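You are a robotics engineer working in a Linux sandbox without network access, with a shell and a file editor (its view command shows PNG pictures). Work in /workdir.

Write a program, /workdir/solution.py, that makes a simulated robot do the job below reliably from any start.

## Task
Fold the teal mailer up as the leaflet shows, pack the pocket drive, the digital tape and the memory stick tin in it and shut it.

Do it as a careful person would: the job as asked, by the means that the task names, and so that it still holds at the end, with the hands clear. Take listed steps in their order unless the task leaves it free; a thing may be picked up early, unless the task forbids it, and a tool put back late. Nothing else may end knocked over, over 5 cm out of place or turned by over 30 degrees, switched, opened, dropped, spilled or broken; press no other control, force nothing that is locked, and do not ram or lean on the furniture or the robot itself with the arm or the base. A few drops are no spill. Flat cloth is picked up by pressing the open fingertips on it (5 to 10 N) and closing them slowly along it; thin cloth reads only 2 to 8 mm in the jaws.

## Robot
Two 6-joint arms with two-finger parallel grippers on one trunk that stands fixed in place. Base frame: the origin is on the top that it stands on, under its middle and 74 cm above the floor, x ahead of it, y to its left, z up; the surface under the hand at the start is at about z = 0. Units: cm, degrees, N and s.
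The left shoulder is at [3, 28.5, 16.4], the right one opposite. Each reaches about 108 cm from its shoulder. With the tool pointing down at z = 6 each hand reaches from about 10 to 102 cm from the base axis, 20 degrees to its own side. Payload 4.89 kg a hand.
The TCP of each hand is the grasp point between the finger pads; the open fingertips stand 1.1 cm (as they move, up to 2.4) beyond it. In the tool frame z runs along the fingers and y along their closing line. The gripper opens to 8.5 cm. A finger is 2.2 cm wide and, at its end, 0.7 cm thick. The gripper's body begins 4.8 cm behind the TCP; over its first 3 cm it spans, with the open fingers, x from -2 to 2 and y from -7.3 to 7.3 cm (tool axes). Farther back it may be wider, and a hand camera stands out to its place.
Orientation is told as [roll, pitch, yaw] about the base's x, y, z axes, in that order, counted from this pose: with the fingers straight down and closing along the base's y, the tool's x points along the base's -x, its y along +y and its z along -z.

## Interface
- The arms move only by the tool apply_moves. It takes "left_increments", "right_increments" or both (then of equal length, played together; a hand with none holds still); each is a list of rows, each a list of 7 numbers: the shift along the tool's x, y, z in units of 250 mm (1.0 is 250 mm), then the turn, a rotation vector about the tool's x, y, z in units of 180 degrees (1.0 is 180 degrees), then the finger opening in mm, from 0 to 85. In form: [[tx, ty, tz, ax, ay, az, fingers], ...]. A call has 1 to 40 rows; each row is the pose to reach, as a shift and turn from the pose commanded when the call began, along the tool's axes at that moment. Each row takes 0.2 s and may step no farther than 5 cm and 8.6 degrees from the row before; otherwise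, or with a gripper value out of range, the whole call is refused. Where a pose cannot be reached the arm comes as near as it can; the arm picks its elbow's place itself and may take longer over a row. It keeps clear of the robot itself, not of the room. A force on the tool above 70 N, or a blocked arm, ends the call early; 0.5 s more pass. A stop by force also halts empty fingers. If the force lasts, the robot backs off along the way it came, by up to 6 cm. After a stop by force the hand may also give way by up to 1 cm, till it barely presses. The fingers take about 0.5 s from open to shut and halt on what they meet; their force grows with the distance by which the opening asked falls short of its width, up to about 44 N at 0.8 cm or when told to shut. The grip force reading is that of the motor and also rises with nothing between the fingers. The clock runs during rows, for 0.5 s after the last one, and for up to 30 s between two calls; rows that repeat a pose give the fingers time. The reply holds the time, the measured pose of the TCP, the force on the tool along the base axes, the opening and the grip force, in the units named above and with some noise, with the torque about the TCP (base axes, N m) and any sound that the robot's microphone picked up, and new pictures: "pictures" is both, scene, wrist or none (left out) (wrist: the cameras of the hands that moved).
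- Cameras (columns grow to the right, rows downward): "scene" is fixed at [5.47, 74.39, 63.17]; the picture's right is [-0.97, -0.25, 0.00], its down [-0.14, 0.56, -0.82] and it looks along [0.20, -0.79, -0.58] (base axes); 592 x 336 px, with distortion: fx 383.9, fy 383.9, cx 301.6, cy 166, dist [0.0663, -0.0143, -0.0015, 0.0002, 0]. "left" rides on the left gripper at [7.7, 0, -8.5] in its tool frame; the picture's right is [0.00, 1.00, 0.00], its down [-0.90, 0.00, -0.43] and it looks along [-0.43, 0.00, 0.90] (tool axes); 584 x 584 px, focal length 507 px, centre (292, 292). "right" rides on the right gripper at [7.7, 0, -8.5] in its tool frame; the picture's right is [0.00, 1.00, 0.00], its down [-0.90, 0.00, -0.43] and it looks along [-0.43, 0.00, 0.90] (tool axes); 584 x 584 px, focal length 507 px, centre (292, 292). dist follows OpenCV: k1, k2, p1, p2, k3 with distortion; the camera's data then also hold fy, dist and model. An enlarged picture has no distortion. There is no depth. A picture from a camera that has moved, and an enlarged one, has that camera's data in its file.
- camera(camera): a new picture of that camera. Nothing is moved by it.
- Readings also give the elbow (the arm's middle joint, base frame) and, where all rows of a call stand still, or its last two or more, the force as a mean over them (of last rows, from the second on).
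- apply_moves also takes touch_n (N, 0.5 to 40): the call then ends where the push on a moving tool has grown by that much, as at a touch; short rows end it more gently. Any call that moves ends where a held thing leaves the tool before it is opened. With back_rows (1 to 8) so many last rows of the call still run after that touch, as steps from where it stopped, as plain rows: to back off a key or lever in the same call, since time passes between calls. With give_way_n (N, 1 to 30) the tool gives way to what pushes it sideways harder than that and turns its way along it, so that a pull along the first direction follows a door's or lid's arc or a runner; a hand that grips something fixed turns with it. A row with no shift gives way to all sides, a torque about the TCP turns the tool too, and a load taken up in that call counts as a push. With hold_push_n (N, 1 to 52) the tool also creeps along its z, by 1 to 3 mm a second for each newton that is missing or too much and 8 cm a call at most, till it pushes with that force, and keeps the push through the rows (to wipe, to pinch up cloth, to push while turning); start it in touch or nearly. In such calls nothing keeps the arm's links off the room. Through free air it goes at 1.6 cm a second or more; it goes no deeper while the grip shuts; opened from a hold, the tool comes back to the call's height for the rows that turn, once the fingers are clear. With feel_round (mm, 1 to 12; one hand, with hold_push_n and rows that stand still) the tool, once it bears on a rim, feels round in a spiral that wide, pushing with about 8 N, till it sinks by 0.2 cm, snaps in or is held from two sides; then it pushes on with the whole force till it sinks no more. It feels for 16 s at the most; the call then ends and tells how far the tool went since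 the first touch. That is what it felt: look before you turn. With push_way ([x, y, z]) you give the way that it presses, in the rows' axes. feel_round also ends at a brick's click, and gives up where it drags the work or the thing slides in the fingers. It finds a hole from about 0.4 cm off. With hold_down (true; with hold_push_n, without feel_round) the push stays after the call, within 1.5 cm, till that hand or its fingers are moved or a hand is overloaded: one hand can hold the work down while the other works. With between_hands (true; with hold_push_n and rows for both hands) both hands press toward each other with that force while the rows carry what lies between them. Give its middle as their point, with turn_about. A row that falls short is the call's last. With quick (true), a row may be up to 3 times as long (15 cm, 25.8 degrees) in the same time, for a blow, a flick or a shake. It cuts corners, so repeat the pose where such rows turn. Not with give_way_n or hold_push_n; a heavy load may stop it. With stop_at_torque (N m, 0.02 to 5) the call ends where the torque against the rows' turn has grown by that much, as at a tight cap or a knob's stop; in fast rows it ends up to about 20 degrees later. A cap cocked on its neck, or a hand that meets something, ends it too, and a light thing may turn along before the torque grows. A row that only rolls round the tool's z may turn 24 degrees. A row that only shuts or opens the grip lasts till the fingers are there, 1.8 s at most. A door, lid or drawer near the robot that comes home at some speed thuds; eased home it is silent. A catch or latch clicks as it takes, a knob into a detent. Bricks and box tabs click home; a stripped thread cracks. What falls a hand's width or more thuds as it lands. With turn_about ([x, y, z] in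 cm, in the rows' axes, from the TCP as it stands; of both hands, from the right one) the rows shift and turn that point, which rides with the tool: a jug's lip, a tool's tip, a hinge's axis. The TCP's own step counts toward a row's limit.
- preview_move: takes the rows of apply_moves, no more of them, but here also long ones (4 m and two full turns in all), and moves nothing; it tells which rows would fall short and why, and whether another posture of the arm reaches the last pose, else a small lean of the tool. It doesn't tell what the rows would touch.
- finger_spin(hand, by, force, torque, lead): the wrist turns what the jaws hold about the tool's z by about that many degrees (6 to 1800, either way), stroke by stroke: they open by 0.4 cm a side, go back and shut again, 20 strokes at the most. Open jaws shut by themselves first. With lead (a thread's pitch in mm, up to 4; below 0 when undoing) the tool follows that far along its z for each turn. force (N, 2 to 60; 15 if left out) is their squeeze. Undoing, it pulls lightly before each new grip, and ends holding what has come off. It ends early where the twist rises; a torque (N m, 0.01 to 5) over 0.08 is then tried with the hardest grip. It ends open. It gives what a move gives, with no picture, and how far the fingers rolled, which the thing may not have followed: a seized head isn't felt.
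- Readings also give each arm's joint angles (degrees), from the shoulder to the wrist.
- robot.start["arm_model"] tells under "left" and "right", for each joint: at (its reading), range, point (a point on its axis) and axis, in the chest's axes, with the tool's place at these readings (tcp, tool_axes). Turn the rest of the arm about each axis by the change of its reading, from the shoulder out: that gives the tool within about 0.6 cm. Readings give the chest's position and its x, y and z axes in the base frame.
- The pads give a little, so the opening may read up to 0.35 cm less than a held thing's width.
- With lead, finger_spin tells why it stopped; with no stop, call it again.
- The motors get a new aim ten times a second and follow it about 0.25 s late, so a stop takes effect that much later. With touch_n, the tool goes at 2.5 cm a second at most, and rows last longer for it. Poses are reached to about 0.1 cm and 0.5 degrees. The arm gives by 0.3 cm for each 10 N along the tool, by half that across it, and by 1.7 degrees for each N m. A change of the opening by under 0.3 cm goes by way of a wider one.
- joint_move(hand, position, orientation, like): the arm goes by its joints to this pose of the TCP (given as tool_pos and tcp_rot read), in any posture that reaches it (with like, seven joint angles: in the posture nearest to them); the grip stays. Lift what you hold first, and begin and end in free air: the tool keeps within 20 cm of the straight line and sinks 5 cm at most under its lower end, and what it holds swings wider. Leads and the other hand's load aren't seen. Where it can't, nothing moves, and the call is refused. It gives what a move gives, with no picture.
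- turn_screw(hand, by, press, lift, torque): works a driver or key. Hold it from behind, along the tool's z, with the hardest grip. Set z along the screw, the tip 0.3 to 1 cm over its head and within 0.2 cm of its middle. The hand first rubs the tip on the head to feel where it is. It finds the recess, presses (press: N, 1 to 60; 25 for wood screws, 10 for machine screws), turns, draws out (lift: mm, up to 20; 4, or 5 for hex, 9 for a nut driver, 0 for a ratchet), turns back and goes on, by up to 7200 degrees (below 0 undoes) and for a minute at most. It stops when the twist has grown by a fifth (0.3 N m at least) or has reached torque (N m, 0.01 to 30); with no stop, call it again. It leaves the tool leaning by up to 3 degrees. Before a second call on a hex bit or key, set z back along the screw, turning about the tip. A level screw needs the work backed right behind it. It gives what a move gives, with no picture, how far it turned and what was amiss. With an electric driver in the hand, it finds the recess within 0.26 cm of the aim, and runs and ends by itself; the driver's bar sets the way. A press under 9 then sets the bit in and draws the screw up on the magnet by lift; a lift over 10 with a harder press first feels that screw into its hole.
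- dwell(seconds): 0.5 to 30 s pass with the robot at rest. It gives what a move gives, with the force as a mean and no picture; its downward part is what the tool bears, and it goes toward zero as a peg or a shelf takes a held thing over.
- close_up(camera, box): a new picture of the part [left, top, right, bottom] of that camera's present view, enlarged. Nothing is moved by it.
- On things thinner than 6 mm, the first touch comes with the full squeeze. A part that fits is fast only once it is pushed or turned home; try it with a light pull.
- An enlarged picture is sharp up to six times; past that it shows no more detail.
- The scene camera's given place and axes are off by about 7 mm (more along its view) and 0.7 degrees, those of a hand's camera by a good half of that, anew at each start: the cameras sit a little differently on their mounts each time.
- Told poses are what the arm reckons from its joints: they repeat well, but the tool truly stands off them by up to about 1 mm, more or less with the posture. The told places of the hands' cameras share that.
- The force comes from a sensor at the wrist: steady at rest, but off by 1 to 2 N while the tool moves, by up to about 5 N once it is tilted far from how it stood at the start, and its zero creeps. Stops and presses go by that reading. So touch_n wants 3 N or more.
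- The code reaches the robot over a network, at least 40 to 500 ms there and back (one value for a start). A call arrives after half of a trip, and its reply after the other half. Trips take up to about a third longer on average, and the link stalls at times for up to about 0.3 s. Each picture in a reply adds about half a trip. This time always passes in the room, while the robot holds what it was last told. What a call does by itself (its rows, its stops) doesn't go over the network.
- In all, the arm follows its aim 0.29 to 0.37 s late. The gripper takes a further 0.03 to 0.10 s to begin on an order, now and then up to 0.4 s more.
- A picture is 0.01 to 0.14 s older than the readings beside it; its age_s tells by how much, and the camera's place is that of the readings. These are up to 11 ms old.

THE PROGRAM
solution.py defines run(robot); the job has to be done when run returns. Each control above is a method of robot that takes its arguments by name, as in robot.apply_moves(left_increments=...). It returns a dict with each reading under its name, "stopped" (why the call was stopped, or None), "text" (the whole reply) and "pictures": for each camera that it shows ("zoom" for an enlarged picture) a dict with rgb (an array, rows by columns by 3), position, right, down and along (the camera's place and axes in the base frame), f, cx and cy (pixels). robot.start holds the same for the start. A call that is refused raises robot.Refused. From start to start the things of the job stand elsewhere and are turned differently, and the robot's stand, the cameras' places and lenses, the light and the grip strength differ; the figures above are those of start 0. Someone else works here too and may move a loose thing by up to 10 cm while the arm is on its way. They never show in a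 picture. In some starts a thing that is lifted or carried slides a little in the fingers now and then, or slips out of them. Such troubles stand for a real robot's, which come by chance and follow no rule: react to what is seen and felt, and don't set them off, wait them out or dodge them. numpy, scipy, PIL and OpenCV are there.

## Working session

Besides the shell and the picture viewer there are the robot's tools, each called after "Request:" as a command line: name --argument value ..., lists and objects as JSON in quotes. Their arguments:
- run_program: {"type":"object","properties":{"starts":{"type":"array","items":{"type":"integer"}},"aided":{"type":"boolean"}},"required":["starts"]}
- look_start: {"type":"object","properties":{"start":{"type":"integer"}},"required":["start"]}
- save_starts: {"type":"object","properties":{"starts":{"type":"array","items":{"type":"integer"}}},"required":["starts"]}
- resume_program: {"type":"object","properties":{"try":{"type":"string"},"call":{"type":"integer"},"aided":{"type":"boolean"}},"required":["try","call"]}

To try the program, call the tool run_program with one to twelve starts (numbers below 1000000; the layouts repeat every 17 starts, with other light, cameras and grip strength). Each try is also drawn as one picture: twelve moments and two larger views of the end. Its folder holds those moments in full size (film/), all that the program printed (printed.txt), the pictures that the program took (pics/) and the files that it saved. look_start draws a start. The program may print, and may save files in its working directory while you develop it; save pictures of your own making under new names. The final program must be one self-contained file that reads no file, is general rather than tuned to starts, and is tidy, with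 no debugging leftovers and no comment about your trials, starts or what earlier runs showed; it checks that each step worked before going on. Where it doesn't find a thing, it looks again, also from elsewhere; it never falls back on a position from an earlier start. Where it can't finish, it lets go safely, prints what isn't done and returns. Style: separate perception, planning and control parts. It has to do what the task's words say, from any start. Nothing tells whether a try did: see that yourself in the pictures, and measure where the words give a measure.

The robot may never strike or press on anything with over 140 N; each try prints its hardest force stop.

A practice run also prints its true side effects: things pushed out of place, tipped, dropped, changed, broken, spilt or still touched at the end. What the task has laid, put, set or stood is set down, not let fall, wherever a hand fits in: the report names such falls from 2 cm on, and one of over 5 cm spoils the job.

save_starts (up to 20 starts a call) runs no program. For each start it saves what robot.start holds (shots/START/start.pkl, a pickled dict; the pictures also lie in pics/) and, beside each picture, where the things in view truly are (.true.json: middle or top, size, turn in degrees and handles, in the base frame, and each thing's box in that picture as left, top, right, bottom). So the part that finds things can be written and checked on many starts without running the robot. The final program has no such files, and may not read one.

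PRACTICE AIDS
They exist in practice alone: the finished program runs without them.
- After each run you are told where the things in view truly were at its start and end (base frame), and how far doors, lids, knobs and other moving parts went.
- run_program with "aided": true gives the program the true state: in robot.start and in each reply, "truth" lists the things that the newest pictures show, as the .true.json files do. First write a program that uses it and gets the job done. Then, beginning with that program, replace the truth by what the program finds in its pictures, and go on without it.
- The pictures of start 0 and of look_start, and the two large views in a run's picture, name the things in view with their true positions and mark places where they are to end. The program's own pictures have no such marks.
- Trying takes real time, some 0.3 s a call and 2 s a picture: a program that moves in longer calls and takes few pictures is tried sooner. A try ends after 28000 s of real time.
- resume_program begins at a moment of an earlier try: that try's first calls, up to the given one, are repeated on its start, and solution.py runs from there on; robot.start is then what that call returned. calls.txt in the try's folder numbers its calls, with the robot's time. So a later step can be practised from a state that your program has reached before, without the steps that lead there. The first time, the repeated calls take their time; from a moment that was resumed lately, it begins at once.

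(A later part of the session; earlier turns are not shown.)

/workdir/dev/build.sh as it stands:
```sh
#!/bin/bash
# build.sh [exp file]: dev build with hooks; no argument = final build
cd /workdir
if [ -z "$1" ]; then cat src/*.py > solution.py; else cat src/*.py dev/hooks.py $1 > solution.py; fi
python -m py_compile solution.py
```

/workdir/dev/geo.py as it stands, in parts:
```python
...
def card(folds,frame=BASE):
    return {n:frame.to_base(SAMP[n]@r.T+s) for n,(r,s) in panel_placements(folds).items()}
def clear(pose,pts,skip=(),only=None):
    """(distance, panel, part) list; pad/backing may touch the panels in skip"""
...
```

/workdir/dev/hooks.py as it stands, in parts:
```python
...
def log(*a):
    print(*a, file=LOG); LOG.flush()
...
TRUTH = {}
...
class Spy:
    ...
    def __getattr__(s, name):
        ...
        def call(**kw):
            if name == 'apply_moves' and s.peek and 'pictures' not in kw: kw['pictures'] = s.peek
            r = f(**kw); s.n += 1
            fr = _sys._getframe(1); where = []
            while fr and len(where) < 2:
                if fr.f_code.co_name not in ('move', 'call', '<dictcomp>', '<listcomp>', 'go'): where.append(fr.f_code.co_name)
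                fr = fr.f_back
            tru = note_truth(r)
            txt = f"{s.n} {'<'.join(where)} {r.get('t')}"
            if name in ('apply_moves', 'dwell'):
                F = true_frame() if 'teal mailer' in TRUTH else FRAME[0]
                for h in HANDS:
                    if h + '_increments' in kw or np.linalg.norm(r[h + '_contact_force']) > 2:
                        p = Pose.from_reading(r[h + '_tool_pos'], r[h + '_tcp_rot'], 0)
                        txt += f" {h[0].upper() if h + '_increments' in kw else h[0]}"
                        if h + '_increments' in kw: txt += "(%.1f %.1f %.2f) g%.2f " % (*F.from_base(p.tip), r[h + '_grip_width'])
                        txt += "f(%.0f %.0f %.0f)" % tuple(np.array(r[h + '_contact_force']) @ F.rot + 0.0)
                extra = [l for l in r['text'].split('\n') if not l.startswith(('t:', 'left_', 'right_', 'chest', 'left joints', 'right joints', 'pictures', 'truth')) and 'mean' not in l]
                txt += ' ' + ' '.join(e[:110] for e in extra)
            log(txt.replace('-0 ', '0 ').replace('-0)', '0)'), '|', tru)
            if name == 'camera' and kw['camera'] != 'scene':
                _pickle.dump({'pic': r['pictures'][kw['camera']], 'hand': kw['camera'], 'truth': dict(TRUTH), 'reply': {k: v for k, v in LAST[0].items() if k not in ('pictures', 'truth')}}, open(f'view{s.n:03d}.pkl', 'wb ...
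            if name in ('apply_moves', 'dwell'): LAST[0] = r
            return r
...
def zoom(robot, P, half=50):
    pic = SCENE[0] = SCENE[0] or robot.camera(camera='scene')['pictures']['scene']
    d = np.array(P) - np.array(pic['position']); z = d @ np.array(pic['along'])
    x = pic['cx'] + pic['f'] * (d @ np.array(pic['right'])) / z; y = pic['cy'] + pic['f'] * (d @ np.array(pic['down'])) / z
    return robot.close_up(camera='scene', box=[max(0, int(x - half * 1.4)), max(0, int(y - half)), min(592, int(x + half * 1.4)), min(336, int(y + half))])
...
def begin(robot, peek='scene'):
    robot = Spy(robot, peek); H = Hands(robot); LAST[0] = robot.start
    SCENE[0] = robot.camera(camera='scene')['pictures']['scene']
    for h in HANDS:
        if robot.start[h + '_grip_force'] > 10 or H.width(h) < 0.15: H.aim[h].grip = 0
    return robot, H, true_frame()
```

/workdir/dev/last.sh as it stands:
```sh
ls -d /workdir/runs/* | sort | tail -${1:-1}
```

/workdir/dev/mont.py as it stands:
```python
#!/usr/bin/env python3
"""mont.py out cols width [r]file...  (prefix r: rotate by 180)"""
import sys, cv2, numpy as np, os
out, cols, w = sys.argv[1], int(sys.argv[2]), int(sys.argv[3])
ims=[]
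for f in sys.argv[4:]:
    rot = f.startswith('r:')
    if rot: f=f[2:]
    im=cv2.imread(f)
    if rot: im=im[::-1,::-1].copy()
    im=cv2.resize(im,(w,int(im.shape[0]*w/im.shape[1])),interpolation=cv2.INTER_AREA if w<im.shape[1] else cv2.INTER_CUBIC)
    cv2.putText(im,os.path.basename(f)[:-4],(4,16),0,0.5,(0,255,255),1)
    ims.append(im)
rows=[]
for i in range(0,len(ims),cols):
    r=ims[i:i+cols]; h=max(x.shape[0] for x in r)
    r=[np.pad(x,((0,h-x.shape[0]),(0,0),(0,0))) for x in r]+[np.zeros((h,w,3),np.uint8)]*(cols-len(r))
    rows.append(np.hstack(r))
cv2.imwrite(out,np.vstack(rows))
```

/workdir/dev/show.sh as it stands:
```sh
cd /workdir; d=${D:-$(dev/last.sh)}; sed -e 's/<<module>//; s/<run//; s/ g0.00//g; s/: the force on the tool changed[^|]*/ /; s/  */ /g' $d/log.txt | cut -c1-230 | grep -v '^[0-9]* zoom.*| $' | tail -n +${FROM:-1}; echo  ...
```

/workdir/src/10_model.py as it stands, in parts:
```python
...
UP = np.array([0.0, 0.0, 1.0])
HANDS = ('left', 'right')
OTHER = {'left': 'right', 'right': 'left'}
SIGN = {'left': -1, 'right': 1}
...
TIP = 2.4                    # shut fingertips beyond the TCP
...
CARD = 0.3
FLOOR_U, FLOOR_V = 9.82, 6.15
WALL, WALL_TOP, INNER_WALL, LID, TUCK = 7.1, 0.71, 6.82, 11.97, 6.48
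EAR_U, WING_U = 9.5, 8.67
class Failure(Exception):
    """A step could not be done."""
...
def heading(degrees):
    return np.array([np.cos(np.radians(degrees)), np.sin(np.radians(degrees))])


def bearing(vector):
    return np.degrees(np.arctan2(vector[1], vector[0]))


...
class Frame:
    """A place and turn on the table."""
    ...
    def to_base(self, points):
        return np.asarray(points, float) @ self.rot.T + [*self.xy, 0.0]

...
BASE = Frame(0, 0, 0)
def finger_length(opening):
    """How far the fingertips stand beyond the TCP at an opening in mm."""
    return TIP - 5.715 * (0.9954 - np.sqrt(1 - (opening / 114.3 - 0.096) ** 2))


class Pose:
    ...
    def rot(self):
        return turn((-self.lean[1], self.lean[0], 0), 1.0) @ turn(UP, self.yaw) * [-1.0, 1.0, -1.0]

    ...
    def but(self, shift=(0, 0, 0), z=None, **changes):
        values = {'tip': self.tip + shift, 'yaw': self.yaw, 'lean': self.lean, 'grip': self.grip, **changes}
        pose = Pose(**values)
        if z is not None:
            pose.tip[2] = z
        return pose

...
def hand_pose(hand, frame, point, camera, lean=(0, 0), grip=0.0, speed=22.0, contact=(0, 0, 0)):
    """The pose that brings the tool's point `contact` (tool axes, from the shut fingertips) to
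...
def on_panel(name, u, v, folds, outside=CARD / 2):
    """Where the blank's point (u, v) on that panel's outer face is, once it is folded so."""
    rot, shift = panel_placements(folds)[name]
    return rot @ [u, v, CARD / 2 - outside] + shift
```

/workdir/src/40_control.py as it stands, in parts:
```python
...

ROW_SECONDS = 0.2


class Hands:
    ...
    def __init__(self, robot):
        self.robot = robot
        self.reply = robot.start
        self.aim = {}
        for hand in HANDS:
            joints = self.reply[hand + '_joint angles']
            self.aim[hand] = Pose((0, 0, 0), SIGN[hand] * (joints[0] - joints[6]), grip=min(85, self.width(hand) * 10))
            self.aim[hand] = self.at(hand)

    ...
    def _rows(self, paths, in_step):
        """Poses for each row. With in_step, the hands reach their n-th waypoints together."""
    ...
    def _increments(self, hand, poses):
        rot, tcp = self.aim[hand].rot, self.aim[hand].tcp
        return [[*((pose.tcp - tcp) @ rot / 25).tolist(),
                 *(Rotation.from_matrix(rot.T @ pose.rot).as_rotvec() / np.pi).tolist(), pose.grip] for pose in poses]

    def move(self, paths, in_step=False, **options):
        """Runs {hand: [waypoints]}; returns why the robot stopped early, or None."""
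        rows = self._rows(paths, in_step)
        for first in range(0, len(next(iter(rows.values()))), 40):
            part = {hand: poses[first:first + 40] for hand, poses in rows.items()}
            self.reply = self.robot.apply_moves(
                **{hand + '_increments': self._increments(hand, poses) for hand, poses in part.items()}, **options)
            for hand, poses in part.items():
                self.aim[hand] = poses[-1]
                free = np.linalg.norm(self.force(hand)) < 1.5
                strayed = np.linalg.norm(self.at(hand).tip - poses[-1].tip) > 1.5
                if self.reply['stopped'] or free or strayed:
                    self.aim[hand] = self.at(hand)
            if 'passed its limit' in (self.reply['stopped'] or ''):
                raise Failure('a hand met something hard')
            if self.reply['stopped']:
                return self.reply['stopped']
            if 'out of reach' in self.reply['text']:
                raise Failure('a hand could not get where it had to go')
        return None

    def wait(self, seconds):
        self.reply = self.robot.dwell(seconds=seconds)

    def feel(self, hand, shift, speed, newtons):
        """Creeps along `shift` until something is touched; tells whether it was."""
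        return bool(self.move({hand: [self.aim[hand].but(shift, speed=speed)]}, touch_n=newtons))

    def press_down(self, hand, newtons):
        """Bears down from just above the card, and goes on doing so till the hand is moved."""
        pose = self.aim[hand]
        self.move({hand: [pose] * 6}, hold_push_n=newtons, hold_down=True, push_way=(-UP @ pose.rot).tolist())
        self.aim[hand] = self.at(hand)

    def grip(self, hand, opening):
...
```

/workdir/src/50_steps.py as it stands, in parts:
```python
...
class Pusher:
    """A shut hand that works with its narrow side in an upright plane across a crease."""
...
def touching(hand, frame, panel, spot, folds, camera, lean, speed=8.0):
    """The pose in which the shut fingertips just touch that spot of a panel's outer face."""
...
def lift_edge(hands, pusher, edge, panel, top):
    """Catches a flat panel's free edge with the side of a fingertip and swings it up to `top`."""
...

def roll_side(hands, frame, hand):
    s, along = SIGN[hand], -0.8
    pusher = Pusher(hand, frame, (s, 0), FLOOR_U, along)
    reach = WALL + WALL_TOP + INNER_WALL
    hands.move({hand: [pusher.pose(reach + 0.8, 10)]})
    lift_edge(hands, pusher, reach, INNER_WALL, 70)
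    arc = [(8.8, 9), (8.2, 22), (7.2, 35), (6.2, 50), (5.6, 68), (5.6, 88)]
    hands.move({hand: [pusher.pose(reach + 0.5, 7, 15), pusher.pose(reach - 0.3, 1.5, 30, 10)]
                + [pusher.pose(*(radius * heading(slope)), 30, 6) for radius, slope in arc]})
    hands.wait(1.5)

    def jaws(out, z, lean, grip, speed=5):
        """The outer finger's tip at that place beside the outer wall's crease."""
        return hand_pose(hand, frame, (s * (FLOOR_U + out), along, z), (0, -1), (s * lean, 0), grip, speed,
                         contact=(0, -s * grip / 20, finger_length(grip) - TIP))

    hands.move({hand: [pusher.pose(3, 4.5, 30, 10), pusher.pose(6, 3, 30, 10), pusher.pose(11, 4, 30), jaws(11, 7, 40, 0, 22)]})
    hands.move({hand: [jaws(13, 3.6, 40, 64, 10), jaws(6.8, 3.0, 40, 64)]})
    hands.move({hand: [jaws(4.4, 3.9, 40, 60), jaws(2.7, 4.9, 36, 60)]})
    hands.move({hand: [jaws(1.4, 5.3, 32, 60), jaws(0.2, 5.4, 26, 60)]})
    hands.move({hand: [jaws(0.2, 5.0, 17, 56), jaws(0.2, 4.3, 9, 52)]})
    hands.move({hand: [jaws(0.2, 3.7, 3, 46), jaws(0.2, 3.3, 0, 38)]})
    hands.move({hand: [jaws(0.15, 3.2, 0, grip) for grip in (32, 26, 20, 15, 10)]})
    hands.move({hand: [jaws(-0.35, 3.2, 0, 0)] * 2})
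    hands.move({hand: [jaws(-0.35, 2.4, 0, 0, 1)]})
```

```bash
cd /workdir
python - <<'E'
s=open('src/40_control.py').read()
a=s.index('    def move(self'); b=s.index('    def wait(self')
s=s[:a]+'''    def _note_aim(self, hand, last, pressed):
        """Keeps track of the pose that the robot counts its next rows from."""
        force, pose = self.force(hand), self.at(hand)
        if self.reply['stopped']:
            self.aim[hand], self.unsure[hand] = pose.but(grip=last.grip), False
        elif pressed or self.unsure[hand]:
            self.aim[hand] = last.but(tip=pose.tip - pose.rot @ (ARM_GIVE * (force @ pose.rot)))
            self.unsure[hand] = np.linalg.norm(force) > 2.5
        else:
            self.aim[hand] = last

    def _play(self, rows, **options):
        self.reply = self.robot.apply_moves(
            **{hand + '_increments': self._increments(hand, poses) for hand, poses in rows.items()}, **options)
        for hand, poses in rows.items():
            self._note_aim(hand, poses[-1], 'hold_push_n' in options)
        self.clicks += self.reply['text'].count('click')
        if 'passed its limit' in (self.reply['stopped'] or ''):
            raise Failure('a hand met something hard')
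        if 'out of reach' in self.reply['text']:
            raise Failure('a hand could not get where it had to go')
        return self.reply['stopped']

    def move(self, paths, in_step=False, **options):
        """Runs {hand: [waypoints]}; returns why the robot stopped early, or None."""
        rows = self._rows(paths, in_step)
        for first in range(0, len(next(iter(rows.values()))), 40):
            if self._play({hand: poses[first:first + 40] for hand, poses in rows.items()}, **options):
                return self.reply['stopped']
        return None

    def knead(self, hand, waypoints):
        """Runs waypoints with card sliding between the jaws, which the robot may take for a lost hold."""
        for pose in waypoints:
            for _ in range(3):
                if not self.move({hand: [pose]}):
                    break

'''+s[b:]
s=s.replace("ROW_SECONDS = 0.2\n","ROW_SECONDS = 0.2\nARM_GIVE = np.array([0.015, 0.015, 0.03])   # cm for each newton, along the tool's axes\n")
s=s.replace("        self.aim = {}\n","        self.aim = {}\n        self.unsure = dict.fromkeys(HANDS, False)\n        self.clicks = 0\n")
s=s.replace('''    def press_down(self, hand, newtons):''','''    def press_down(self, hand, newtons, rows=6):''').replace('''[pose] * 6}, hold_push_n=newtons, hold_down=True, push_way=(-UP @ pose.rot).tolist())
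        self.aim[hand] = self.at(hand)
''','''[pose] * rows}, hold_push_n=newtons, hold_down=True, push_way=(-UP @ pose.rot).tolist())
''')
open('src/40_control.py','w').write(s)

s=open('src/50_steps.py').read()
a=s.index('def roll_side')
s=s[:a]+'''def side_hold(hand, frame, z=1.4, grip=0.0, v=0.0, speed=22.0):
    """The pose of a hand that holds its own side's double wall."""
    return hand_pose(hand, frame, (SIGN[hand] * 9.48, v, z), (0, -1), (0, -15), grip, speed)


def roll_paths(hand, frame):
    """The inner finger swings the strip up and bends it over; the outer one comes down behind it."""
    s = SIGN[hand]

    def jaws(folds, spot, lean=0, grip=None, spare=0.0, speed=6):
        slopes = np.cumsum(folds)
        out, z = sum(link * heading(slope) for link, slope in zip((WALL, WALL_TOP, spot, 0.8), (*slopes, slopes[-1] - 90)))
        if grip is None:
            grip, speed = 10 * (CARD / 2 + spare - out - 0.55), 3
        return hand_pose(hand, frame, (s * (FLOOR_U + out), -0.8, z + CARD / 2), (0, -1), (s * lean, 0), grip, speed,
                         contact=(0, s * (grip / 20 + 0.55), finger_length(grip) - TIP - 0.55))

    swing = [jaws((0, 0, 20), 9.5, 25, 0, speed=20), jaws((0, 0, 25), 6.5, 25, 0, speed=10), jaws((0, 0, 42), 5, 25, 0)]
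    swing += [jaws((outer, 8, 56), 4.6, lean, grip) for outer, lean, grip in (
        (2, 25, 0), (20, 20, 0), (40, 14, 0), (50, 11, 10), (60, 8, 20), (70, 5, 30), (80, 2, 40), (88, 0, 48), (94, 0, 55))]
    roll = [jaws((92, 15, 75), 4.5, spare=1.3), jaws((91, 20, 90), 4.4, spare=0.7), jaws((90, 20, 105), 4.3, spare=0.1),
            jaws((90, 25, 120), 4.3), jaws((90, 42, 122), 4.3), jaws((90, 58, 120), 4.3)]
    return swing, roll


def roll_side(hands, frame, hand):
    pusher = Pusher(hand, frame, (SIGN[hand], 0), FLOOR_U, -0.8)
    reach = WALL + WALL_TOP + INNER_WALL
    hands.move({hand: [pusher.pose(reach + 0.8, 10)]})
    lift_edge(hands, pusher, reach, INNER_WALL, 70)
    swing, roll = roll_paths(hand, frame)
    hands.move({hand: [pusher.pose(reach + 0.6, 7, 15)] + swing})
    hands.knead(hand, roll + [side_hold(hand, frame, 2.4, 14, speed=4), side_hold(hand, frame, 1.4, 14, speed=4)])
    hands.clicks = 0
    hands.move({hand: [side_hold(hand, frame, 1.4, 7)] * 3 + [side_hold(hand, frame, 0.1, 7, speed=1)]})
    hands.press_down(hand, 46, 16)
    hands.move({hand: [hands.aim[hand].but(grip=16)] * 2 + [side_hold(hand, frame, 1.6, 16, speed=4)]})


def wing_paths(hand, frame):
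    s, name = SIGN[hand], hand + ' wing'

    def at(fold, speed=8):
        lid = -np.interp(fold, (90, 150), (0, 8))
        lean = (s * np.interp(fold, (0, 90, 160), (35, 30, 10)), -np.interp(fold, (0, 90, 160), (-20, 10, 32)))
        return touching(hand, frame, name, (s * (WING_U + 5.0), FLOOR_V + WALL + 5.3), {'back': 85, 'lid': lid, name: fold},
                        heading(np.interp(fold, (0, 160), (20, -70))) * (s, 1), lean, speed)

    return at


def lid_jaws(hand, frame, lid, tuck, on_lid, on_tuck, back=87, speed=6):
    """Open jaws astride the tuck's crease, their tips that far from it on the lid and on the tuck."""
    folds, crease = {'back': back, 'lid': lid, 'tuck': tuck}, FLOOR_V + WALL + LID
    rear, front = on_panel('lid', 0, crease - on_lid, folds), on_panel('tuck', 0, crease + on_tuck, folds)
    grip = 10 * np.linalg.norm(rear - front)
    return hand_pose(hand, frame, (rear + front) / 2, (SIGN[hand], 0), (0, -bearing((rear - front)[1:])), grip, speed,
                     contact=(0, 0, finger_length(grip) - TIP))
'''
open('src/50_steps.py','w').write(s)
s=open('dev/hooks.py').read()
s=s.replace("H.aim[h].grip = 0\n","H.aim[h].grip = 0\n        if np.linalg.norm(H.force(h)) > 2.5: H.reply = dict(H.reply, stopped=None); H._note_aim(h, H.aim[h], True)\n")
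open('dev/hooks.py','w').write(s)
E
cat > tmp/t.py <<'E'
import sys; sys.path.insert(0,'dev')
from geo import *
BOX={'back':85,'front':85,'tuck':30,**{f'{s} {p}':90 for s in SIGN for p in('outer','top','inner','front ear','back ear')}}
at=wing_paths('right',BASE)
for a in (-30,0,20,40,60,80,100,120,140,150,160,165):
    p=at(a); pts=card({**BOX,'right wing':max(a,0),'lid':-np.interp(a,(90,150),(0,8))})
    print(a,p.tip,p.tip-26.6*p.rot[:,2],clear(p,pts,('right wing',))[:2],clear(p,pts)[0])
for L,T,a,b in ((0,54,1,5),(0,75,1.5,4.8),(0,90,2,4.5),(0,108,2.5,4.5),(20,108,3,4.5),(40,108,3.5,4.5),(58,108,4,4.3),(66,108,4,4.0)):
    p=lid_jaws('right',BASE,L,T,a,b); f={**BOX,'back':87,'lid':L,'tuck':T,'right wing':90,'left wing':90}
    print(L,T,p.tip,p.lean,round(p.grip),on_panel('tuck',0,31.7,f),clear(p,card(f),('lid','tuck'))[:2])
E
python tmp/t.py
cat > dev/exp.py <<'E'
def run(robot):
    robot, H, F = begin(robot)
    F = Frame(37.1, -8.15, -90)
    roll_side(H, F, 'right'); log('clicks', H.clicks)
    H.move({'right': [side_hold('right', F, 1.4, 16)] + [side_hold('right', F, 1.4)] * 3, 'left': [H.aim['left']] * 3 + [H.aim['left'].but(z=11)]})
    H.move({'right': [side_hold('right', F, 0.8, speed=2)]})
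    roll_side(H, F, 'left'); log('clicks', H.clicks)
    H.move({'right': [side_hold('right', F, 1, 25)] * 2 + [side_hold('right', F, 11, 25, -2), side_hold('right', F, 14, 25).but((0, -15, 0))],
            'left': [side_hold('left', F, 1.6, 25)] * 2 + [side_hold('left', F, 11, 25, -2), side_hold('left', F, 14, 25).but((0, 15, 0))]})
    zoom(robot, F.to_base((0, 0, 5)), 45)
E
dev/build.sh dev/exp.py
```

```text
-30 [12.53 10.52 12.21] [27.48 19.06 32.5 ] [(np.float64(1.18), 'right wing', 'links'), (np.float64(3.7), 'right wing', 'body')] (np.float64(1.18), 'right wing', 'links')
0 [13.67  8.29 12.41] [28.61 16.83 32.69] [(np.float64(0.55), 'right wing', 'links'), (np.float64(3.62), 'right wing', 'body')] (np.float64(-0.11), 'right wing', 'backing')
20 [13.76  6.6  12.56] [28.46 12.38 33.96] [(np.float64(0.7), 'right wing', 'links'), (np.float64(3.71), 'right wing', 'body')] (np.float64(0.01), 'right wing', 'backing')
40 [13.28  4.96 12.7 ] [27.65  7.88 34.9 ] [(np.float64(0.84), 'right wing', 'links'), (np.float64(3.81), 'right wing', 'body')] (np.float64(0.07), 'right wing', 'backing')
60 [12.26  3.55 12.83] [26.23  3.55 35.46] [(np.float64(0.96), 'right wing', 'links'), (np.float64(3.86), 'lid', 'pad')] (np.float64(0.12), 'right wing', 'backing')
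80 [10.79  2.55 12.91] [24.28 -0.4  35.65] [(np.float64(1.13), 'right wing', 'links'), (np.float64(3.88), 'lid', 'pad')] (np.float64(0.09), 'right wing', 'pad')
100 [ 9.04  2.24 13.06] [21.07 -3.58 36.06] [(np.float64(1.26), 'right wing', 'links'), (np.float64(3.66), 'tuck', 'backbox')] (np.float64(0.11), 'right wing', 'pad')
120 [ 7.22  2.72 13.23] [16.75 -5.92 36.51] [(np.float64(1.42), 'right wing', 'links'), (np.float64(2.97), 'tuck', 'backbox')] (np.float64(0.15), 'right wing', 'pad')
140 [ 5.54  3.87 13.23] [12.51 -7.52 36.24] [(np.float64(1.79), 'right wing', 'links'), (np.float64(2.91), 'lid', 'pad')] (np.float64(0.11), 'right wing', 'pad')
150 [ 4.85  4.67 13.15] [10.52 -8.06 35.81] [(np.float64(2.02), 'right wing', 'links'), (np.float64(2.3), 'lid', 'pad')] (np.float64(0.06), 'right wing', 'pad')
160 [ 4.29  5.44 12.97] [ 8.67 -8.58 35.14] [(np.float64(1.56), 'lid', 'pad'), (np.float64(1.95), 'lid', 'backing')] (np.float64(0.02), 'right wing', 'pad')
165 [ 4.09  5.8  12.89] [ 8.47 -8.22 35.06] [(np.float64(1.2), 'lid', 'pad'), (np.float64(1.6), 'lid', 'backing')] (np.float64(0.01), 'right wing', 'pad')
0 54 [ 0.    4.95 20.  ] [ 0.   47.67] 58 [ 0.    2.21 23.39] [(np.float64(3.46), 'lid', 'links'), (np.float64(3.46), 'tuck', 'links')]
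0 75 [ 0.    4.68 18.9 ] [ 0.   34.31] 56 [ 0.    1.03 21.34] [(np.float64(2.96), 'lid', 'links'), (np.float64(2.96), 'tuck', 'links')]
0 90 [ 0.    4.77 18.08] [ 0.   27.81] 51 [ 0.    0.68 19.68] [(np.float64(2.52), 'lid', 'links'), (np.float64(2.52), 'tuck', 'links')]
0 108 [ 0.    4.88 17.19] [ 0.   18.63] 46 [ 0.    0.85 17.66] [(np.float64(1.93), 'lid', 'links'), (np.float64(1.93), 'tuck', 'links')]
20 108 [ 0.    1.62 15.76] [0.   4.38] 48 [ 0.   -2.37 15.09] [(np.float64(1.94), 'lid', 'links'), (np.float64(1.94), 'tuck', 'links')]
40 108 [ 0.   -0.86 13.33] [  0.   -10.29] 50 [ 0.   -4.52 11.58] [(np.float64(2.14), 'lid', 'links'), (np.float64(2.14), 'tuck', 'links')]
58 108 [ 0.   -2.18 10.67] [  0.   -21.71] 51 [ 0.   -5.32  7.95] [(np.float64(2.55), 'lid', 'links'), (np.float64(2.61), 'tuck', 'links')]
66 108 [ 0.   -2.58  9.6 ] [  0. -27.] 49 [ 0.   -5.31  6.3 ] [(np.float64(1.41), 'front', 'backing'), (np.float64(1.62), 'front', 'pad')]
```

Request:
resume_program --try "021_start7" --call 55 --aided true

```text
start 7: the program ran to its end; ended at 255 s after 42 calls; force stops 0; side effects: none; picture: runs/027_start7/film.png
truly, at the start (base frame, cm): teal mailer middle [19.6, -12.7, 0.2], turned -78.0 degrees; pocket drive middle [7.8, 25.3, 1.3], turned -84.0 degrees; teal mailer inside top [20.0, -12.6, 0.3], turned -78.0 degrees; digital tape middle [16.4, 26.2, 1.3], turned -84.0 degrees; memory stick tin middle [24.7, 27.0, 1.4], turned -84.0 degrees; leaflet middle [62.0, -7.1, 13.3], turned -89.0 degrees; teal mailer tuck flap middle [47.3, -6.5, 0.2], turned to -0.0 degrees (shut 90.0, open 0.0); teal mailer left lid wing middle [35.9, 2.6, 0.2], turned to 0.0 degrees (shut 90.0, open 0.0); orange t-shirt middle [48.0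, 38.9, 4.0], its own corners (two of the hem, then the upper outer ends) [[47.6, 30.8, 0.7], [45.7, 38.4, 0.6], [57.8, 40.5, 0.6], [40.7, 32.8, 0.8]], the middle of its top edge [53.3, 48.1, 0.7], 17% lying open; teal mailer lid middle [38.4, -8.5, 0.2], turned to -0.0 degrees (shut 90.0, open 0.0); shirt basket middle [49.0, 38.0, 3.0], turned -90.0 degrees; teal mailer left back ear middle [26.3, 1.4, 0.2], turned to 0.0 degrees (shut 90.0, open 0.0); teal mailer right lid wing middle [40.8, -19.6, 0.2], turned to 0.0 degrees (shut 90.0, open 0.0); teal mailer back wall middle [29.1, -10.6, 0.2], turned to -0.0 degrees (shut 90.0, open 0.0); teal mailer right back ear middle [31.6, -22.6, 0.2], turned to 0.0 degrees (shut 90.0, open 0.0); teal mailer left outer wall middle [16.7, 0.4, 0.2], turned to 0.0 degrees (shut 90.0, open 0.0)
truly, at the end (base frame, cm): teal mailer middle [37.4, -8.1, 0.2], turned -90.0 degrees; pocket drive middle [7.8, 25.3, 1.3], turned -84.0 degrees; teal mailer inside top [37.8, -8.1, 0.3], turned -90.0 degrees; digital tape middle [16.4, 26.2, 1.3], turned -84.0 degrees; memory stick tin middle [24.7, 27.0, 1.4], turned -84.0 degrees; teal mailer left lid wing middle [45.0, 3.2, 13.2], turned to 0.2 degrees (shut 90.0, open 0.0); teal mailer right lid wing middle [44.8, -19.5, 13.2], turned to 0.1 degrees (shut 90.0, open 0.0); teal mailer left wall top middle [37.5, 1.4, 7.3], turned to 89.5 degrees (shut 90.0, open 0.0); teal mailer right wall top middle [37.3, -17.6, 7.3], turned to 82.2 degrees (shut 90.0, open 0.0); teal mailer left outer wall middle [37.5, 1.8, 3.7], turned to 89.6 degrees (shut 90.0, open 0.0); teal mailer left front ear middle [33.7, 1.5, 3.8], turned to 89.5 degrees (shut 90.0, open 0.0); teal mailer right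 outer wall middle [37.3, -17.9, 3.7], turned to 89.6 degrees (shut 90.0, open 0.0); teal mailer left inner wall middle [37.5, 1.1, 3.8], turned to 89.9 degrees (shut 90.0, open 0.0); teal mailer right front ear middle [33.6, -17.6, 3.8], turned to 89.5 degrees (shut 90.0, open 0.0); teal mailer left back ear middle [41.2, 1.4, 3.8], turned to 89.5 degrees (shut 90.0, open 0.0); teal mailer right inner wall middle [37.3, -17.2, 3.8], turned to 97.1 degrees (shut 90.0, open 0.0)
truly, parts that move: teal mailer tuck flap turns from 90 (shut) to 0 (open) degrees: -0 at the start, -0 to 29.5 on the way, 29.4 at the end; teal mailer left lid wing turns from 90 (shut) to 0 (open) degrees: 0 at the start, 0 to 0.2 on the way, 0.2 at the end; teal mailer lid turns from 90 (shut) to 0 (open) degrees: -0 at the start, -0.4 to 0.1 on the way, -0.4 at the end; teal mailer left back ear turns from 90 (shut) to 0 (open) degrees: 0 at the start, 0 to 141.1 on the way, 89.5 at the end; teal mailer right lid wing turns from 90 (shut) to 0 (open) degrees: 0 at the start, 0 to 0.1 on the way, 0.1 at the end; teal mailer back wall turns from 90 (shut) to 0 (open) degrees: -0 at the start, -0 to 85.9 on the way, 84.4 at the end; teal mailer right back ear turns from 90 (shut) to 0 (open) degrees: 0 at the start, -18.6 to 144.7 on the way, 82.8 at the end; teal mailer left outer wall turns from 90 (shut) to 0 (open) degrees: 0 at the start, 0 to 89.6 on the way, 89.6 at the end
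```

```bash
cd /workdir && dev/show.sh 1 600 2>/dev/null
```

```text
start M[37.1, -8.2, 0.2] y-90 t0 F=84 B=82 rfe=84 rbe=83 drive[7.8, 25.3, 1.3] y-84 t0 tape[16.4, 26.2, 1.3] y-84 t0 tin[24.7, 27.0, 1.4] y-84 t0
1 begin None | 
2 _play<roll_side 168.3 lf(-3 -3 29) R(26.3 -0.8 9.98) f(0 0 1) | 
3 _play<lift_edge 169.8 lf(-3 -4 29) R(26.3 -0.8 0.24) f(0 1 0) | 
4 _play<feel 171.9 lf(-3 -3 28) R(26.3 -0.8 -0.02) f(0 0 1) stopped in row 7 (right hand) | 
5 _play<feel 174.4 lf(-3 -3 29) R(25.6 -0.8 0.00) f(0 -1 1) stopped in row 10 (right hand) | 
6 _play<lift_edge 177.2 lf(-3 -3 28) R(20.4 -0.8 6.81) f(5 -1 10) | rt=5 ri=72
7 _play<roll_side 185.3 lf(-2 -3 28) R(8.5 -0.9 9.48) g5.55 f(1 0 1) | T=30 rfe=89 ro=87 ri=63
8 _play<knead 186.9 lf(-3 -3 28) R(8.4 -0.9 7.53) g5.88 f(0 0 2) | ri=83
9 _play<knead 188.2 lf(-3 -3 30) R(8.1 -0.9 6.27) g5.08 f(1 1 2) | ri=99
10 _play<knead 189.3 lf(-3 -3 31) R(8.1 -0.9 5.41) g3.75 f(0 0 3) | ro=90 ri=115
11 _play<knead 190.7 lf(-3 -3 30) R(8.5 -0.8 4.61) g2.92 f(1 0 -1) stopped in row 3 (right hand): the held thing left the tool; the commanded pose is now the measured one | ri=132
12 _play<knead 192.3 lf(-3 -3 30) R(8.5 -0.7 4.49) g2.88 f(3 1 3) | ri=134
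13 _play<knead 194.2 lf(-3 -3 30) R(8.8 -0.7 3.53) g2.25 f(-1 0 0) stopped in row 2 (right hand): the held thing left the tool; the commanded pose is now the measured one | ri=126
14 _play<knead 195.5 lf(-3 -3 30) R(8.9 -0.7 3.51) g2.12 f(-1 0 1) stopped in row 1 (right hand): the held thing left the tool; the commanded pose is now the measured one | ri=124
15 _play<knead 196.5 lf(-3 -3 31) R(8.9 -0.7 3.48) g2.08 f(0 1 4) | 
16 _play<knead 197.6 lf(-3 -3 30) R(9.3 -0.7 3.15) g1.25 f(-2 0 9) | ri=123
17 _play<knead 199.4 lf(-3 -3 30) R(9.4 -0.1 2.43) g1.48 f(-3 -1 2) | 
18 _play<knead 200.5 lf(-2 -2 31) R(9.4 0.0 1.41) g1.48 f(-2 0 3) | 
19 _play<roll_side 203.5 lf(-3 -2 30) R(9.5 0.1 1.03) g0.93 f(3 -5 25) | ri=120
20 _play<press_down 207.4 lf(-2 -2 30) R(9.5 0.0 0.80) g0.93 f(3 -6 44) | M[37.2, -8.2, 0.2] y-90 t0 ri=105
21 _play<roll_side 209.3 lf(-3 -1 30) R(9.5 -0.4 1.26) g1.55 f(0 0 0) heard: click, click | M[37.1, -8.2, 0.2] y-90 t0 B=84 ri=96
clicks 2
22 _play 211.5 L(-6.6 -0.9 10.65) f(1 0 0) R(9.5 -0.1 1.35) g0.93 f(0 0 0) | M[37.2, -8.1, 0.2] y-90 t0 lbe=80
23 _play 212.6 R(9.5 -0.2 1.33) g0.93 f(0 -1 12) | M[37.4, -8.0, 0.2] y-90 t0
24 _play<roll_side 214.4 L(-26.1 -1.1 10.07) f(1 0 0) rf(1 0 15) | 
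25 _play<lift_edge 215.9 L(-26.2 -1.1 0.32) f(0 1 0) rf(1 0 13) | 
26 _play<feel 218.3 L(-26.2 -1.1 -0.02) f(0 0 2) stopped in row 9 (left hand) | 
27 _play<feel 221.1 L(-25.6 -1.1 0.02) f(0 0 1) stopped in row 11 (left hand) | M[37.4, -8.1, 0.2] y-90 t0
28 _play<lift_edge 223.9 L(-20.4 -1.1 6.42) f(-1 1 1) | M[37.4, -8.2, 0.2] y-90 t0 lo=2 lt=13 li=62
29 _play<roll_side 232.0 L(-8.5 -1.1 9.41) g5.55 f(-1 1 2) rf(1 2 0) | M[37.4, -8.1, 0.2] y-90 t0 li=56
30 _play<knead 233.6 L(-8.2 -1.1 7.57) g5.95 f(0 1 3) | li=78
31 _play<knead 234.9 L(-8.1 -1.1 6.27) g5.08 f(1 0 2) | li=97
32 _play<knead 236.0 L(-8.1 -1.1 5.44) g3.95 f(1 0 2) rf(0 -2 2) | li=114
33 _play<knead 238.1 L(-8.4 -1.0 4.22) g3.08 f(0 -1 3) | li=135 ri=97
34 _play<knead 239.2 L(-8.9 -1.1 3.65) g2.12 f(1 -1 10) rf(3 0 0) | M[37.4, -8.2, 0.2] y-90 t0 li=131
35 _play<knead 240.3 L(-9.3 -1.1 3.23) g1.32 f(-1 0 10) | M[37.4, -8.1, 0.2] y-90 t0
36 _play<knead 242.1 L(-9.3 -0.6 2.40) g1.45 f(3 0 3) rf(-3 1 0) | M[37.5, -8.0, 0.2] y-91 t0
37 _play<knead 243.2 L(-9.3 -0.6 1.46) g1.45 f(3 0 3) rf(-2 1 1) | 
38 _play<roll_side 246.2 L(-9.4 -0.5 0.88) g0.95 f(-3 -4 22) rf(2 0 1) | M[37.5, -8.1, 0.2] y-91 t0
39 _play<press_down 250.1 L(-9.5 -0.6 0.63) g0.95 f(-7 -6 46) rf(2 0 1) heard: click, click | M[37.5, -8.2, 0.2] y-91 t0
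40 _play<roll_side 252.1 L(-9.6 -0.6 1.21) g1.60 f(1 0 1) | M[37.4, -8.1, 0.2] y-90 t0
clicks 2
41 _play 254.6 L(-24.4 -0.3 14.10) g2.52 f(0 0 1) R(24.4 -0.4 14.58) g2.52 f(0 0 0) | lt=90 li=90 rt=82
42 zoom None | lfe=90 lbe=90 lo=90
/workdir/runs/027_start7
97 254.7 s close_up
```

```bash
cd /workdir
python - <<'E'
s=open('dev/hooks.py').read()
s=s.replace("('move', 'call',","('move', '_play', 'call',")
open('dev/hooks.py','w').write(s)
s=open('src/50_steps.py').read()
s=s.replace('''    hands.press_down(hand, 46, 16)
    hands.move({hand: [hands.aim[hand].but(grip=16)] * 2 + [side_hold(hand, frame, 1.6, 16, speed=4)]})
''','''    hands.press_down(hand, 46, 14)
    hands.grip(hand, 14)
    hands.press_down(hand, 46, 10)
    hands.move({hand: [side_hold(hand, frame, 1.6, 14, speed=4)]})
''')
open('src/50_steps.py','w').write(s)
E
cat > dev/exp.py <<'E'
def run(robot):
    robot, H, F = begin(robot)
    h = 'right'
    H.move({h: [side_hold(h, F, 11, 30, -2), side_hold(h, F, 1.6, 30, speed=10)]})
    H.move({h: [side_hold(h, F, 1.6, 14)] * 2 + [side_hold(h, F, 0.0, 14, speed=1)]})
    H.press_down(h, 46, 10)
    H.move({h: [side_hold(h, F, 3.5, 14, -2.5, speed=4)]})
    H.move({h: [side_hold(h, F, 3.5, 0, -2.5)] * 3})
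    F = Frame(30, -6, -90)
    H.move({h: [side_hold(h, F, 3.5, 0, -2.5, speed=6)]})
    H.move({h: [side_hold(h, F, 3.5, 30, -2.5)] * 2 + [side_hold(h, F, 11, 30, -4), side_hold(h, F, 14, 30).but((8, -10, 0))]})
    h = 'left'; level = CARD
    for name, width, thick in (('pocket drive', 5.5, 1.6), ('digital tape', 5.8, 1.6), ('memory stick tin', 4.5, 1.7)):
        t = TRUTH[name]; I = Frame(*t['centre'][:2], t['yaw'] + 90)
        lean = 28; g = 10 * width + 14
        def at(frame, z, grip, v=0, speed=22): return hand_pose(h, frame, (0, v + 0.3, z), (0, -1), (0, -lean), grip, speed, contact=(0, 0, finger_length(10 * width) - TIP))
        H.move({h: [H.aim[h].but(z=14), at(I, 14, g), at(I, 4, g), at(I, 1.5, g, speed=6)]})
        H.move({h: [at(I, 1.5, 0)] * 3})
        H.move({h: [at(I, 3, 0, speed=5), at(I, 11, 0, speed=15)] + [at(I, 11, 0)] * 3}); log(H.reply.get('left_mean force'))
        H.move({h: [at(F, 11, 0, -3, 15).but((0, 12, 0), speed=15), at(F, 11, 0, -3, 15), at(F, 9.5, 0, 0.3, 8), at(F, level + 1.5, 0, 0.3, 6)]})
        H.feel(h, (0, 0, -1.2), 0.4, 4)
        H.move({h: [H.aim[h].but(grip=g)] * 2 + [at(F, 11, g, -1.5, 12)]})
        level += thick
    zoom(robot, F.to_base((0, 0, 5)), 45)
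    for h in HANDS:
        o = OTHER[h]; at = wing_paths(h, F); s = SIGN[h]
        H.move({h: [at(-20).but(F.rot @ (s * 6, -12, 0))], o: [side_hold(o, F, 12, 30, -5).but(F.rot @ (-s * 6, 0, 0)), side_hold(o, F, 10, 30, -4.7), side_hold(o, F, 4, 30, -3.2, 10)]})
        H.move({o: [side_hold(o, F, 4, 0, -3.2)] * 3, h: [at(-20).but(F.rot @ (s * 6, 0, 0)), at(-20)]})
        H.move({h: [at(a) for a in (0, 20, 40, 60, 80, 100, 120, 140, 150, 160)]})
        H.wait(4)
        H.move({h: [at(a, 10) for a in (140, 120, 100, 80, 60)] + [at(60).but(F.rot @ (s * 6, -4, 0))]})
        zoom(robot, F.to_base((0, 0, 10)), 60)
        H.move({o: [side_hold(o, F, 4, 25, -3.2)] * 2 + [side_hold(o, F, 10, 25, -4.7), side_hold(o, F, 12, 25, -5).but(F.rot @ (-s * 8, 0, 0))]})
    zoom(robot, F.to_base((0, 0, 10)), 60)
E
dev/build.sh dev/exp.py
```

```text
(no output)
```

Request:
resume_program --try "027_start7" --call 96 --aided true

```text
start 7: the program ran to its end; ended at 369 s after 42 calls; force stops 0; side effects: none; picture: runs/028_start7/film.png
truly, at the start (base frame, cm): teal mailer middle [19.6, -12.7, 0.2], turned -78.0 degrees; pocket drive middle [7.8, 25.3, 1.3], turned -84.0 degrees; teal mailer inside top [20.0, -12.6, 0.3], turned -78.0 degrees; digital tape middle [16.4, 26.2, 1.3], turned -84.0 degrees; memory stick tin middle [24.7, 27.0, 1.4], turned -84.0 degrees; leaflet middle [62.0, -7.1, 13.3], turned -89.0 degrees; teal mailer tuck flap middle [47.3, -6.5, 0.2], turned to -0.0 degrees (shut 90.0, open 0.0); teal mailer left lid wing middle [35.9, 2.6, 0.2], turned to 0.0 degrees (shut 90.0, open 0.0); orange t-shirt middle [48.0, 38.9, 4.0], its own corners (two of the hem, then the upper outer ends) [[47.6, 30.8, 0.7], [45.7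, 38.4, 0.6], [57.8, 40.5, 0.6], [40.7, 32.8, 0.8]], the middle of its top edge [53.3, 48.1, 0.7], 17% lying open; teal mailer lid middle [38.4, -8.5, 0.2], turned to -0.0 degrees (shut 90.0, open 0.0); shirt basket middle [49.0, 38.0, 3.0], turned -90.0 degrees; teal mailer left back ear middle [26.3, 1.4, 0.2], turned to 0.0 degrees (shut 90.0, open 0.0); teal mailer right lid wing middle [40.8, -19.6, 0.2], turned to 0.0 degrees (shut 90.0, open 0.0); teal mailer back wall middle [29.1, -10.6, 0.2], turned to -0.0 degrees (shut 90.0, open 0.0); teal mailer right back ear middle [31.6, -22.6, 0.2], turned to 0.0 degrees (shut 90.0, open 0.0); teal mailer left outer wall middle [16.7, 0.4, 0.2], turned to 0.0 degrees (shut 90.0, open 0.0)
truly, at the end (base frame, cm): teal mailer middle [29.8, -6.0, 0.2], turned -90.0 degrees; pocket drive middle [30.6, -5.8, 1.1], turned -180.0 degrees; digital tape middle [30.4, -5.9, 2.7], turned -180.0 degrees; memory stick tin middle [30.4, -5.9, 4.4], turned -180.0 degrees; teal mailer left wall top middle [29.8, 3.6, 7.3], turned to 88.1 degrees (shut 90.0, open 0.0); teal mailer right lid wing middle [34.5, -14.4, 13.5], turned to 95.9 degrees (shut 90.0, open 0.0); teal mailer right wall top middle [29.9, -15.5, 7.3], turned to 85.6 degrees (shut 90.0, open 0.0); teal mailer left front ear middle [26.1, 3.5, 3.8], turned to 89.5 degrees (shut 90.0, open 0.0); teal mailer left lid wing middle [34.4, 2.5, 13.5], turned to 96.3 degrees (shut 90.0, open 0.0); teal mailer left outer wall middle [29.8, 3.9, 3.7], turned to 89.6 degrees (shut 90.0, open 0.0); teal mailer left inner wall middle [29.8, 3.2, 3.8], turned to 91.3 degrees (shut 90.0, open 0.0); teal mailer right outer wall middle [29.9, -15.8, 3.7], turned to 89.6 degrees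 (shut 90.0, open 0.0); teal mailer right inner wall middle [29.9, -15.1, 3.8], turned to 93.8 degrees (shut 90.0, open 0.0); teal mailer right front ear middle [26.2, -15.5, 3.8], turned to 89.5 degrees (shut 90.0, open 0.0); teal mailer right back ear middle [33.5, -15.5, 3.8], turned to 89.5 degrees (shut 90.0, open 0.0); teal mailer left back ear middle [33.4, 3.6, 3.8], turned to 89.5 degrees (shut 90.0, open 0.0)
truly, parts that move: teal mailer tuck flap turns from 90 (shut) to 0 (open) degrees: -0 at the start, -0 to 29.4 on the way, 29.4 at the end; teal mailer left lid wing turns from 90 (shut) to 0 (open) degrees: 0 at the start, 0 to 166.6 on the way, 96.3 at the end; teal mailer lid turns from 90 (shut) to 0 (open) degrees: -0 at the start, -4.7 to -0 on the way, -4.7 at the end; teal mailer left back ear turns from 90 (shut) to 0 (open) degrees: 0 at the start, 0 to 90 on the way, 89.5 at the end; teal mailer right lid wing turns from 90 (shut) to 0 (open) degrees: 0 at the start, 0 to 165.5 on the way, 95.9 at the end; teal mailer back wall turns from 90 (shut) to 0 (open) degrees: -0 at the start, -0 to 85.7 on the way, 85.7 at the end; teal mailer right back ear turns from 90 (shut) to 0 (open) degrees: 0 at the start, 0 to 89.7 on the way, 89.5 at the end; teal mailer left outer wall turns from 90 (shut) to 0 (open) degrees: 0 at the start, 0 to 90.4 on the way, 89.6 at the end
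```

```bash
cd /workdir && dev/show.sh 4 340 2>/dev/null
```

```text
start M[37.4, -8.1, 0.2] y-90 t0 lfe=90 rfe=90 lbe=90 lo=90 lt=90 li=90 ro=90 rt=82 ri=97 drive[7.8, 25.3, 1.3] y-84 t0 tape[16.4, 26.2, 1.3] y-84 t0 tin[24.7, 27.0, 1.4] y-84 t0
1 begin None | 
2 run 257.2 R(9.6 0.0 1.47) g3.00 f(0 0 1) | F=84 B=84
3 run 260.2 R(9.5 -0.0 0.66) g1.40 f(0 -3 23) | ri=94
4 press_down 262.9 R(9.4 -0.0 0.59) g1.40 f(1 -7 46) | ri=90
5 run 265.1 R(9.5 -1.7 3.29) g1.40 f(0 0 0) | M[36.6, -8.2, 0.2] y-91 t0
6 run 266.4 R(9.4 -1.8 3.53) g0.95 f(0 0 -1) | M[36.7, -8.2, 0.3] y-90 t1
7 run 268.6 R(9.4 -1.7 3.48) g0.95 f(0 0 -1) | M[29.2, -6.1, 0.3] y-90 t1
8 run 271.1 R(19.5 8.7 14.08) g3.05 f(0 0 1) | M[29.3, -6.1, 0.2] y-90 t0 rt=88 ri=92
9 run 275.8 L(-31.9 -21.5 1.17) g6.88 f(0 0 2) | T=29
10 run 277.6 L(-31.9 -21.5 1.20) g5.53 f(0 1 2) | 
11 run 279.9 L(-31.9 -21.4 10.62) g5.53 f(0 0 0) | 
[0.17, 0.22, 0.91]
12 run 286.0 L(-0.2 1.3 1.31) g5.53 f(0 0 1) | M[29.6, -6.1, 0.2] y-90 t0 drive[30.4, -5.9, 1.4] y180 t0
13 feel 288.2 L(-0.2 1.2 0.99) g5.53 f(0 1 2) stopped in row 8 (left hand) | M[29.7, -6.1, 0.2] y-90 t0 drive[30.4, -5.9, 1.1] y180 t0
14 run 290.5 L(-0.1 -0.7 10.66) g6.92 f(-1 0 1) | 
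15 run 295.2 L(-32.9 -13.4 1.26) g7.20 f(0 0 2) | 
16 run 296.8 L(-32.8 -13.4 1.27) g5.80 f(0 0 2) | 
17 run 299.1 L(-32.7 -13.4 10.71) g5.80 f(0 0 1) | 
[0.02, 0.05, 1.14]
18 run 305.1 L(-0.1 1.1 3.01) g5.80 f(0 0 1) | tape[30.2, -6.0, 3.0] y180 t1
19 feel 307.0 L(-0.1 1.1 2.76) g5.80 f(0 0 2) stopped in row 7 (left hand) | tape[30.2, -6.0, 2.7] y180 t1
20 run 309.2 L(-0.2 -0.7 10.57) g7.20 f(0 0 1) | tape[30.2, -6.0, 2.7] y180 t0
21 run 313.9 L(-33.6 -5.0 1.26) g5.88 f(0 0 1) | 
22 run 315.4 L(-33.6 -5.0 1.28) g4.47 f(0 0 2) | 
23 run 317.8 L(-33.5 -5.0 10.77) g4.47 f(0 0 1) | 
[-0.08, 0.37, 1.36]
24 run 323.3 L(-0.1 1.0 4.76) g4.47 f(-1 0 2) | tin[30.2, -6.0, 4.8] y180 t0
25 feel 325.8 L(-0.1 1.0 4.32) g4.47 f(0 0 3) stopped in row 9 (left hand) | tin[30.2, -6.0, 4.3] y180 t0
26 run 327.7 L(-0.1 -0.7 10.74) g5.88 f(0 0 1) | tin[30.2, -6.0, 4.4] y180 t0
28 run 331.8 L(-19.2 -2.0 12.30) f(0 -1 0) R(9.4 -2.9 4.06) g3.05 f(0 0 0) | rbe=90
29 run 333.9 L(-13.1 10.0 12.26) f(0 -1 0) R(9.5 -2.9 4.06) g0.95 f(1 -2 4) | M[29.7, -6.0, 0.2] y-90 t0 ri=94 drive[30.4, -5.8, 1.1] y180 t0 tin[30.2, -5.9, 4.4] y180 t0
30 run 338.1 L(-4.5 5.6 12.92) f(-2 -2 2) | M[29.8, -6.1, 0.2] y-91 t0 L=-4 lw=167 drive[30.5, -5.9, 1.1] y179 t0 tape[30.3, -6.1, 2.7] y179 t0 tin[30.3, -6.0, 4.4] y179 t0
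31 wait 342.6 lf(-1 -2 2) | tape[30.3, -6.0, 2.7] y179 t0
32 run 345.8 L(-18.3 -0.4 12.77) f(0 0 0) | M[29.7, -6.0, 0.2] y-91 t0 lw=96 drive[30.5, -5.9, 1.1] y180 t0 tape[30.3, -6.0, 2.7] y180 t0 tin[30.2, -6.0, 4.4] y180 t0
34 run 348.0 R(17.5 -4.5 12.14) g2.55 f(0 0 0) | rt=86 tin[30.2, -6.0, 4.4] y179 t0
35 run 352.1 L(-9.5 -3.1 3.95) g3.00 f(0 0 1) R(19.1 -1.7 12.37) f(-1 1 0) | 
36 run 354.3 L(-9.5 -3.0 3.94) g0.95 f(0 1 1) R(13.1 9.8 12.25) f(0 1 0) | M[29.8, -6.0, 0.2] y-90 t0 L=-1 drive[30.5, -5.8, 1.1] y180 t0 tin[30.3, -5.9, 4.4] y180 t0
37 run 358.4 R(4.5 5.4 12.99) f(1 0 1) | M[29.9, -5.9, 0.2] y-89 t0 L=-5 rw=166 drive[30.7, -5.8, 1.1] y-179 t0 tape[30.4, -5.9, 2.7] y-179 t0 tin[30.4, -5.8, 4.4] y-179 t0
38 wait 363.0 | 
39 run 366.1 R(18.2 -0.3 12.89) f(0 0 0) | M[29.8, -6.0, 0.2] y-90 t0 rw=96 drive[30.6, -5.8, 1.1] y-180 t0 tape[30.4, -5.9, 2.7] y-180 t0 tin[30.4, -5.9, 4.4] y-180 t0
41 run 368.8 L(-17.5 -4.8 11.96) g2.55 f(1 0 1) | 
/workdir/runs/028_start7
138 368.9 s close_up
```

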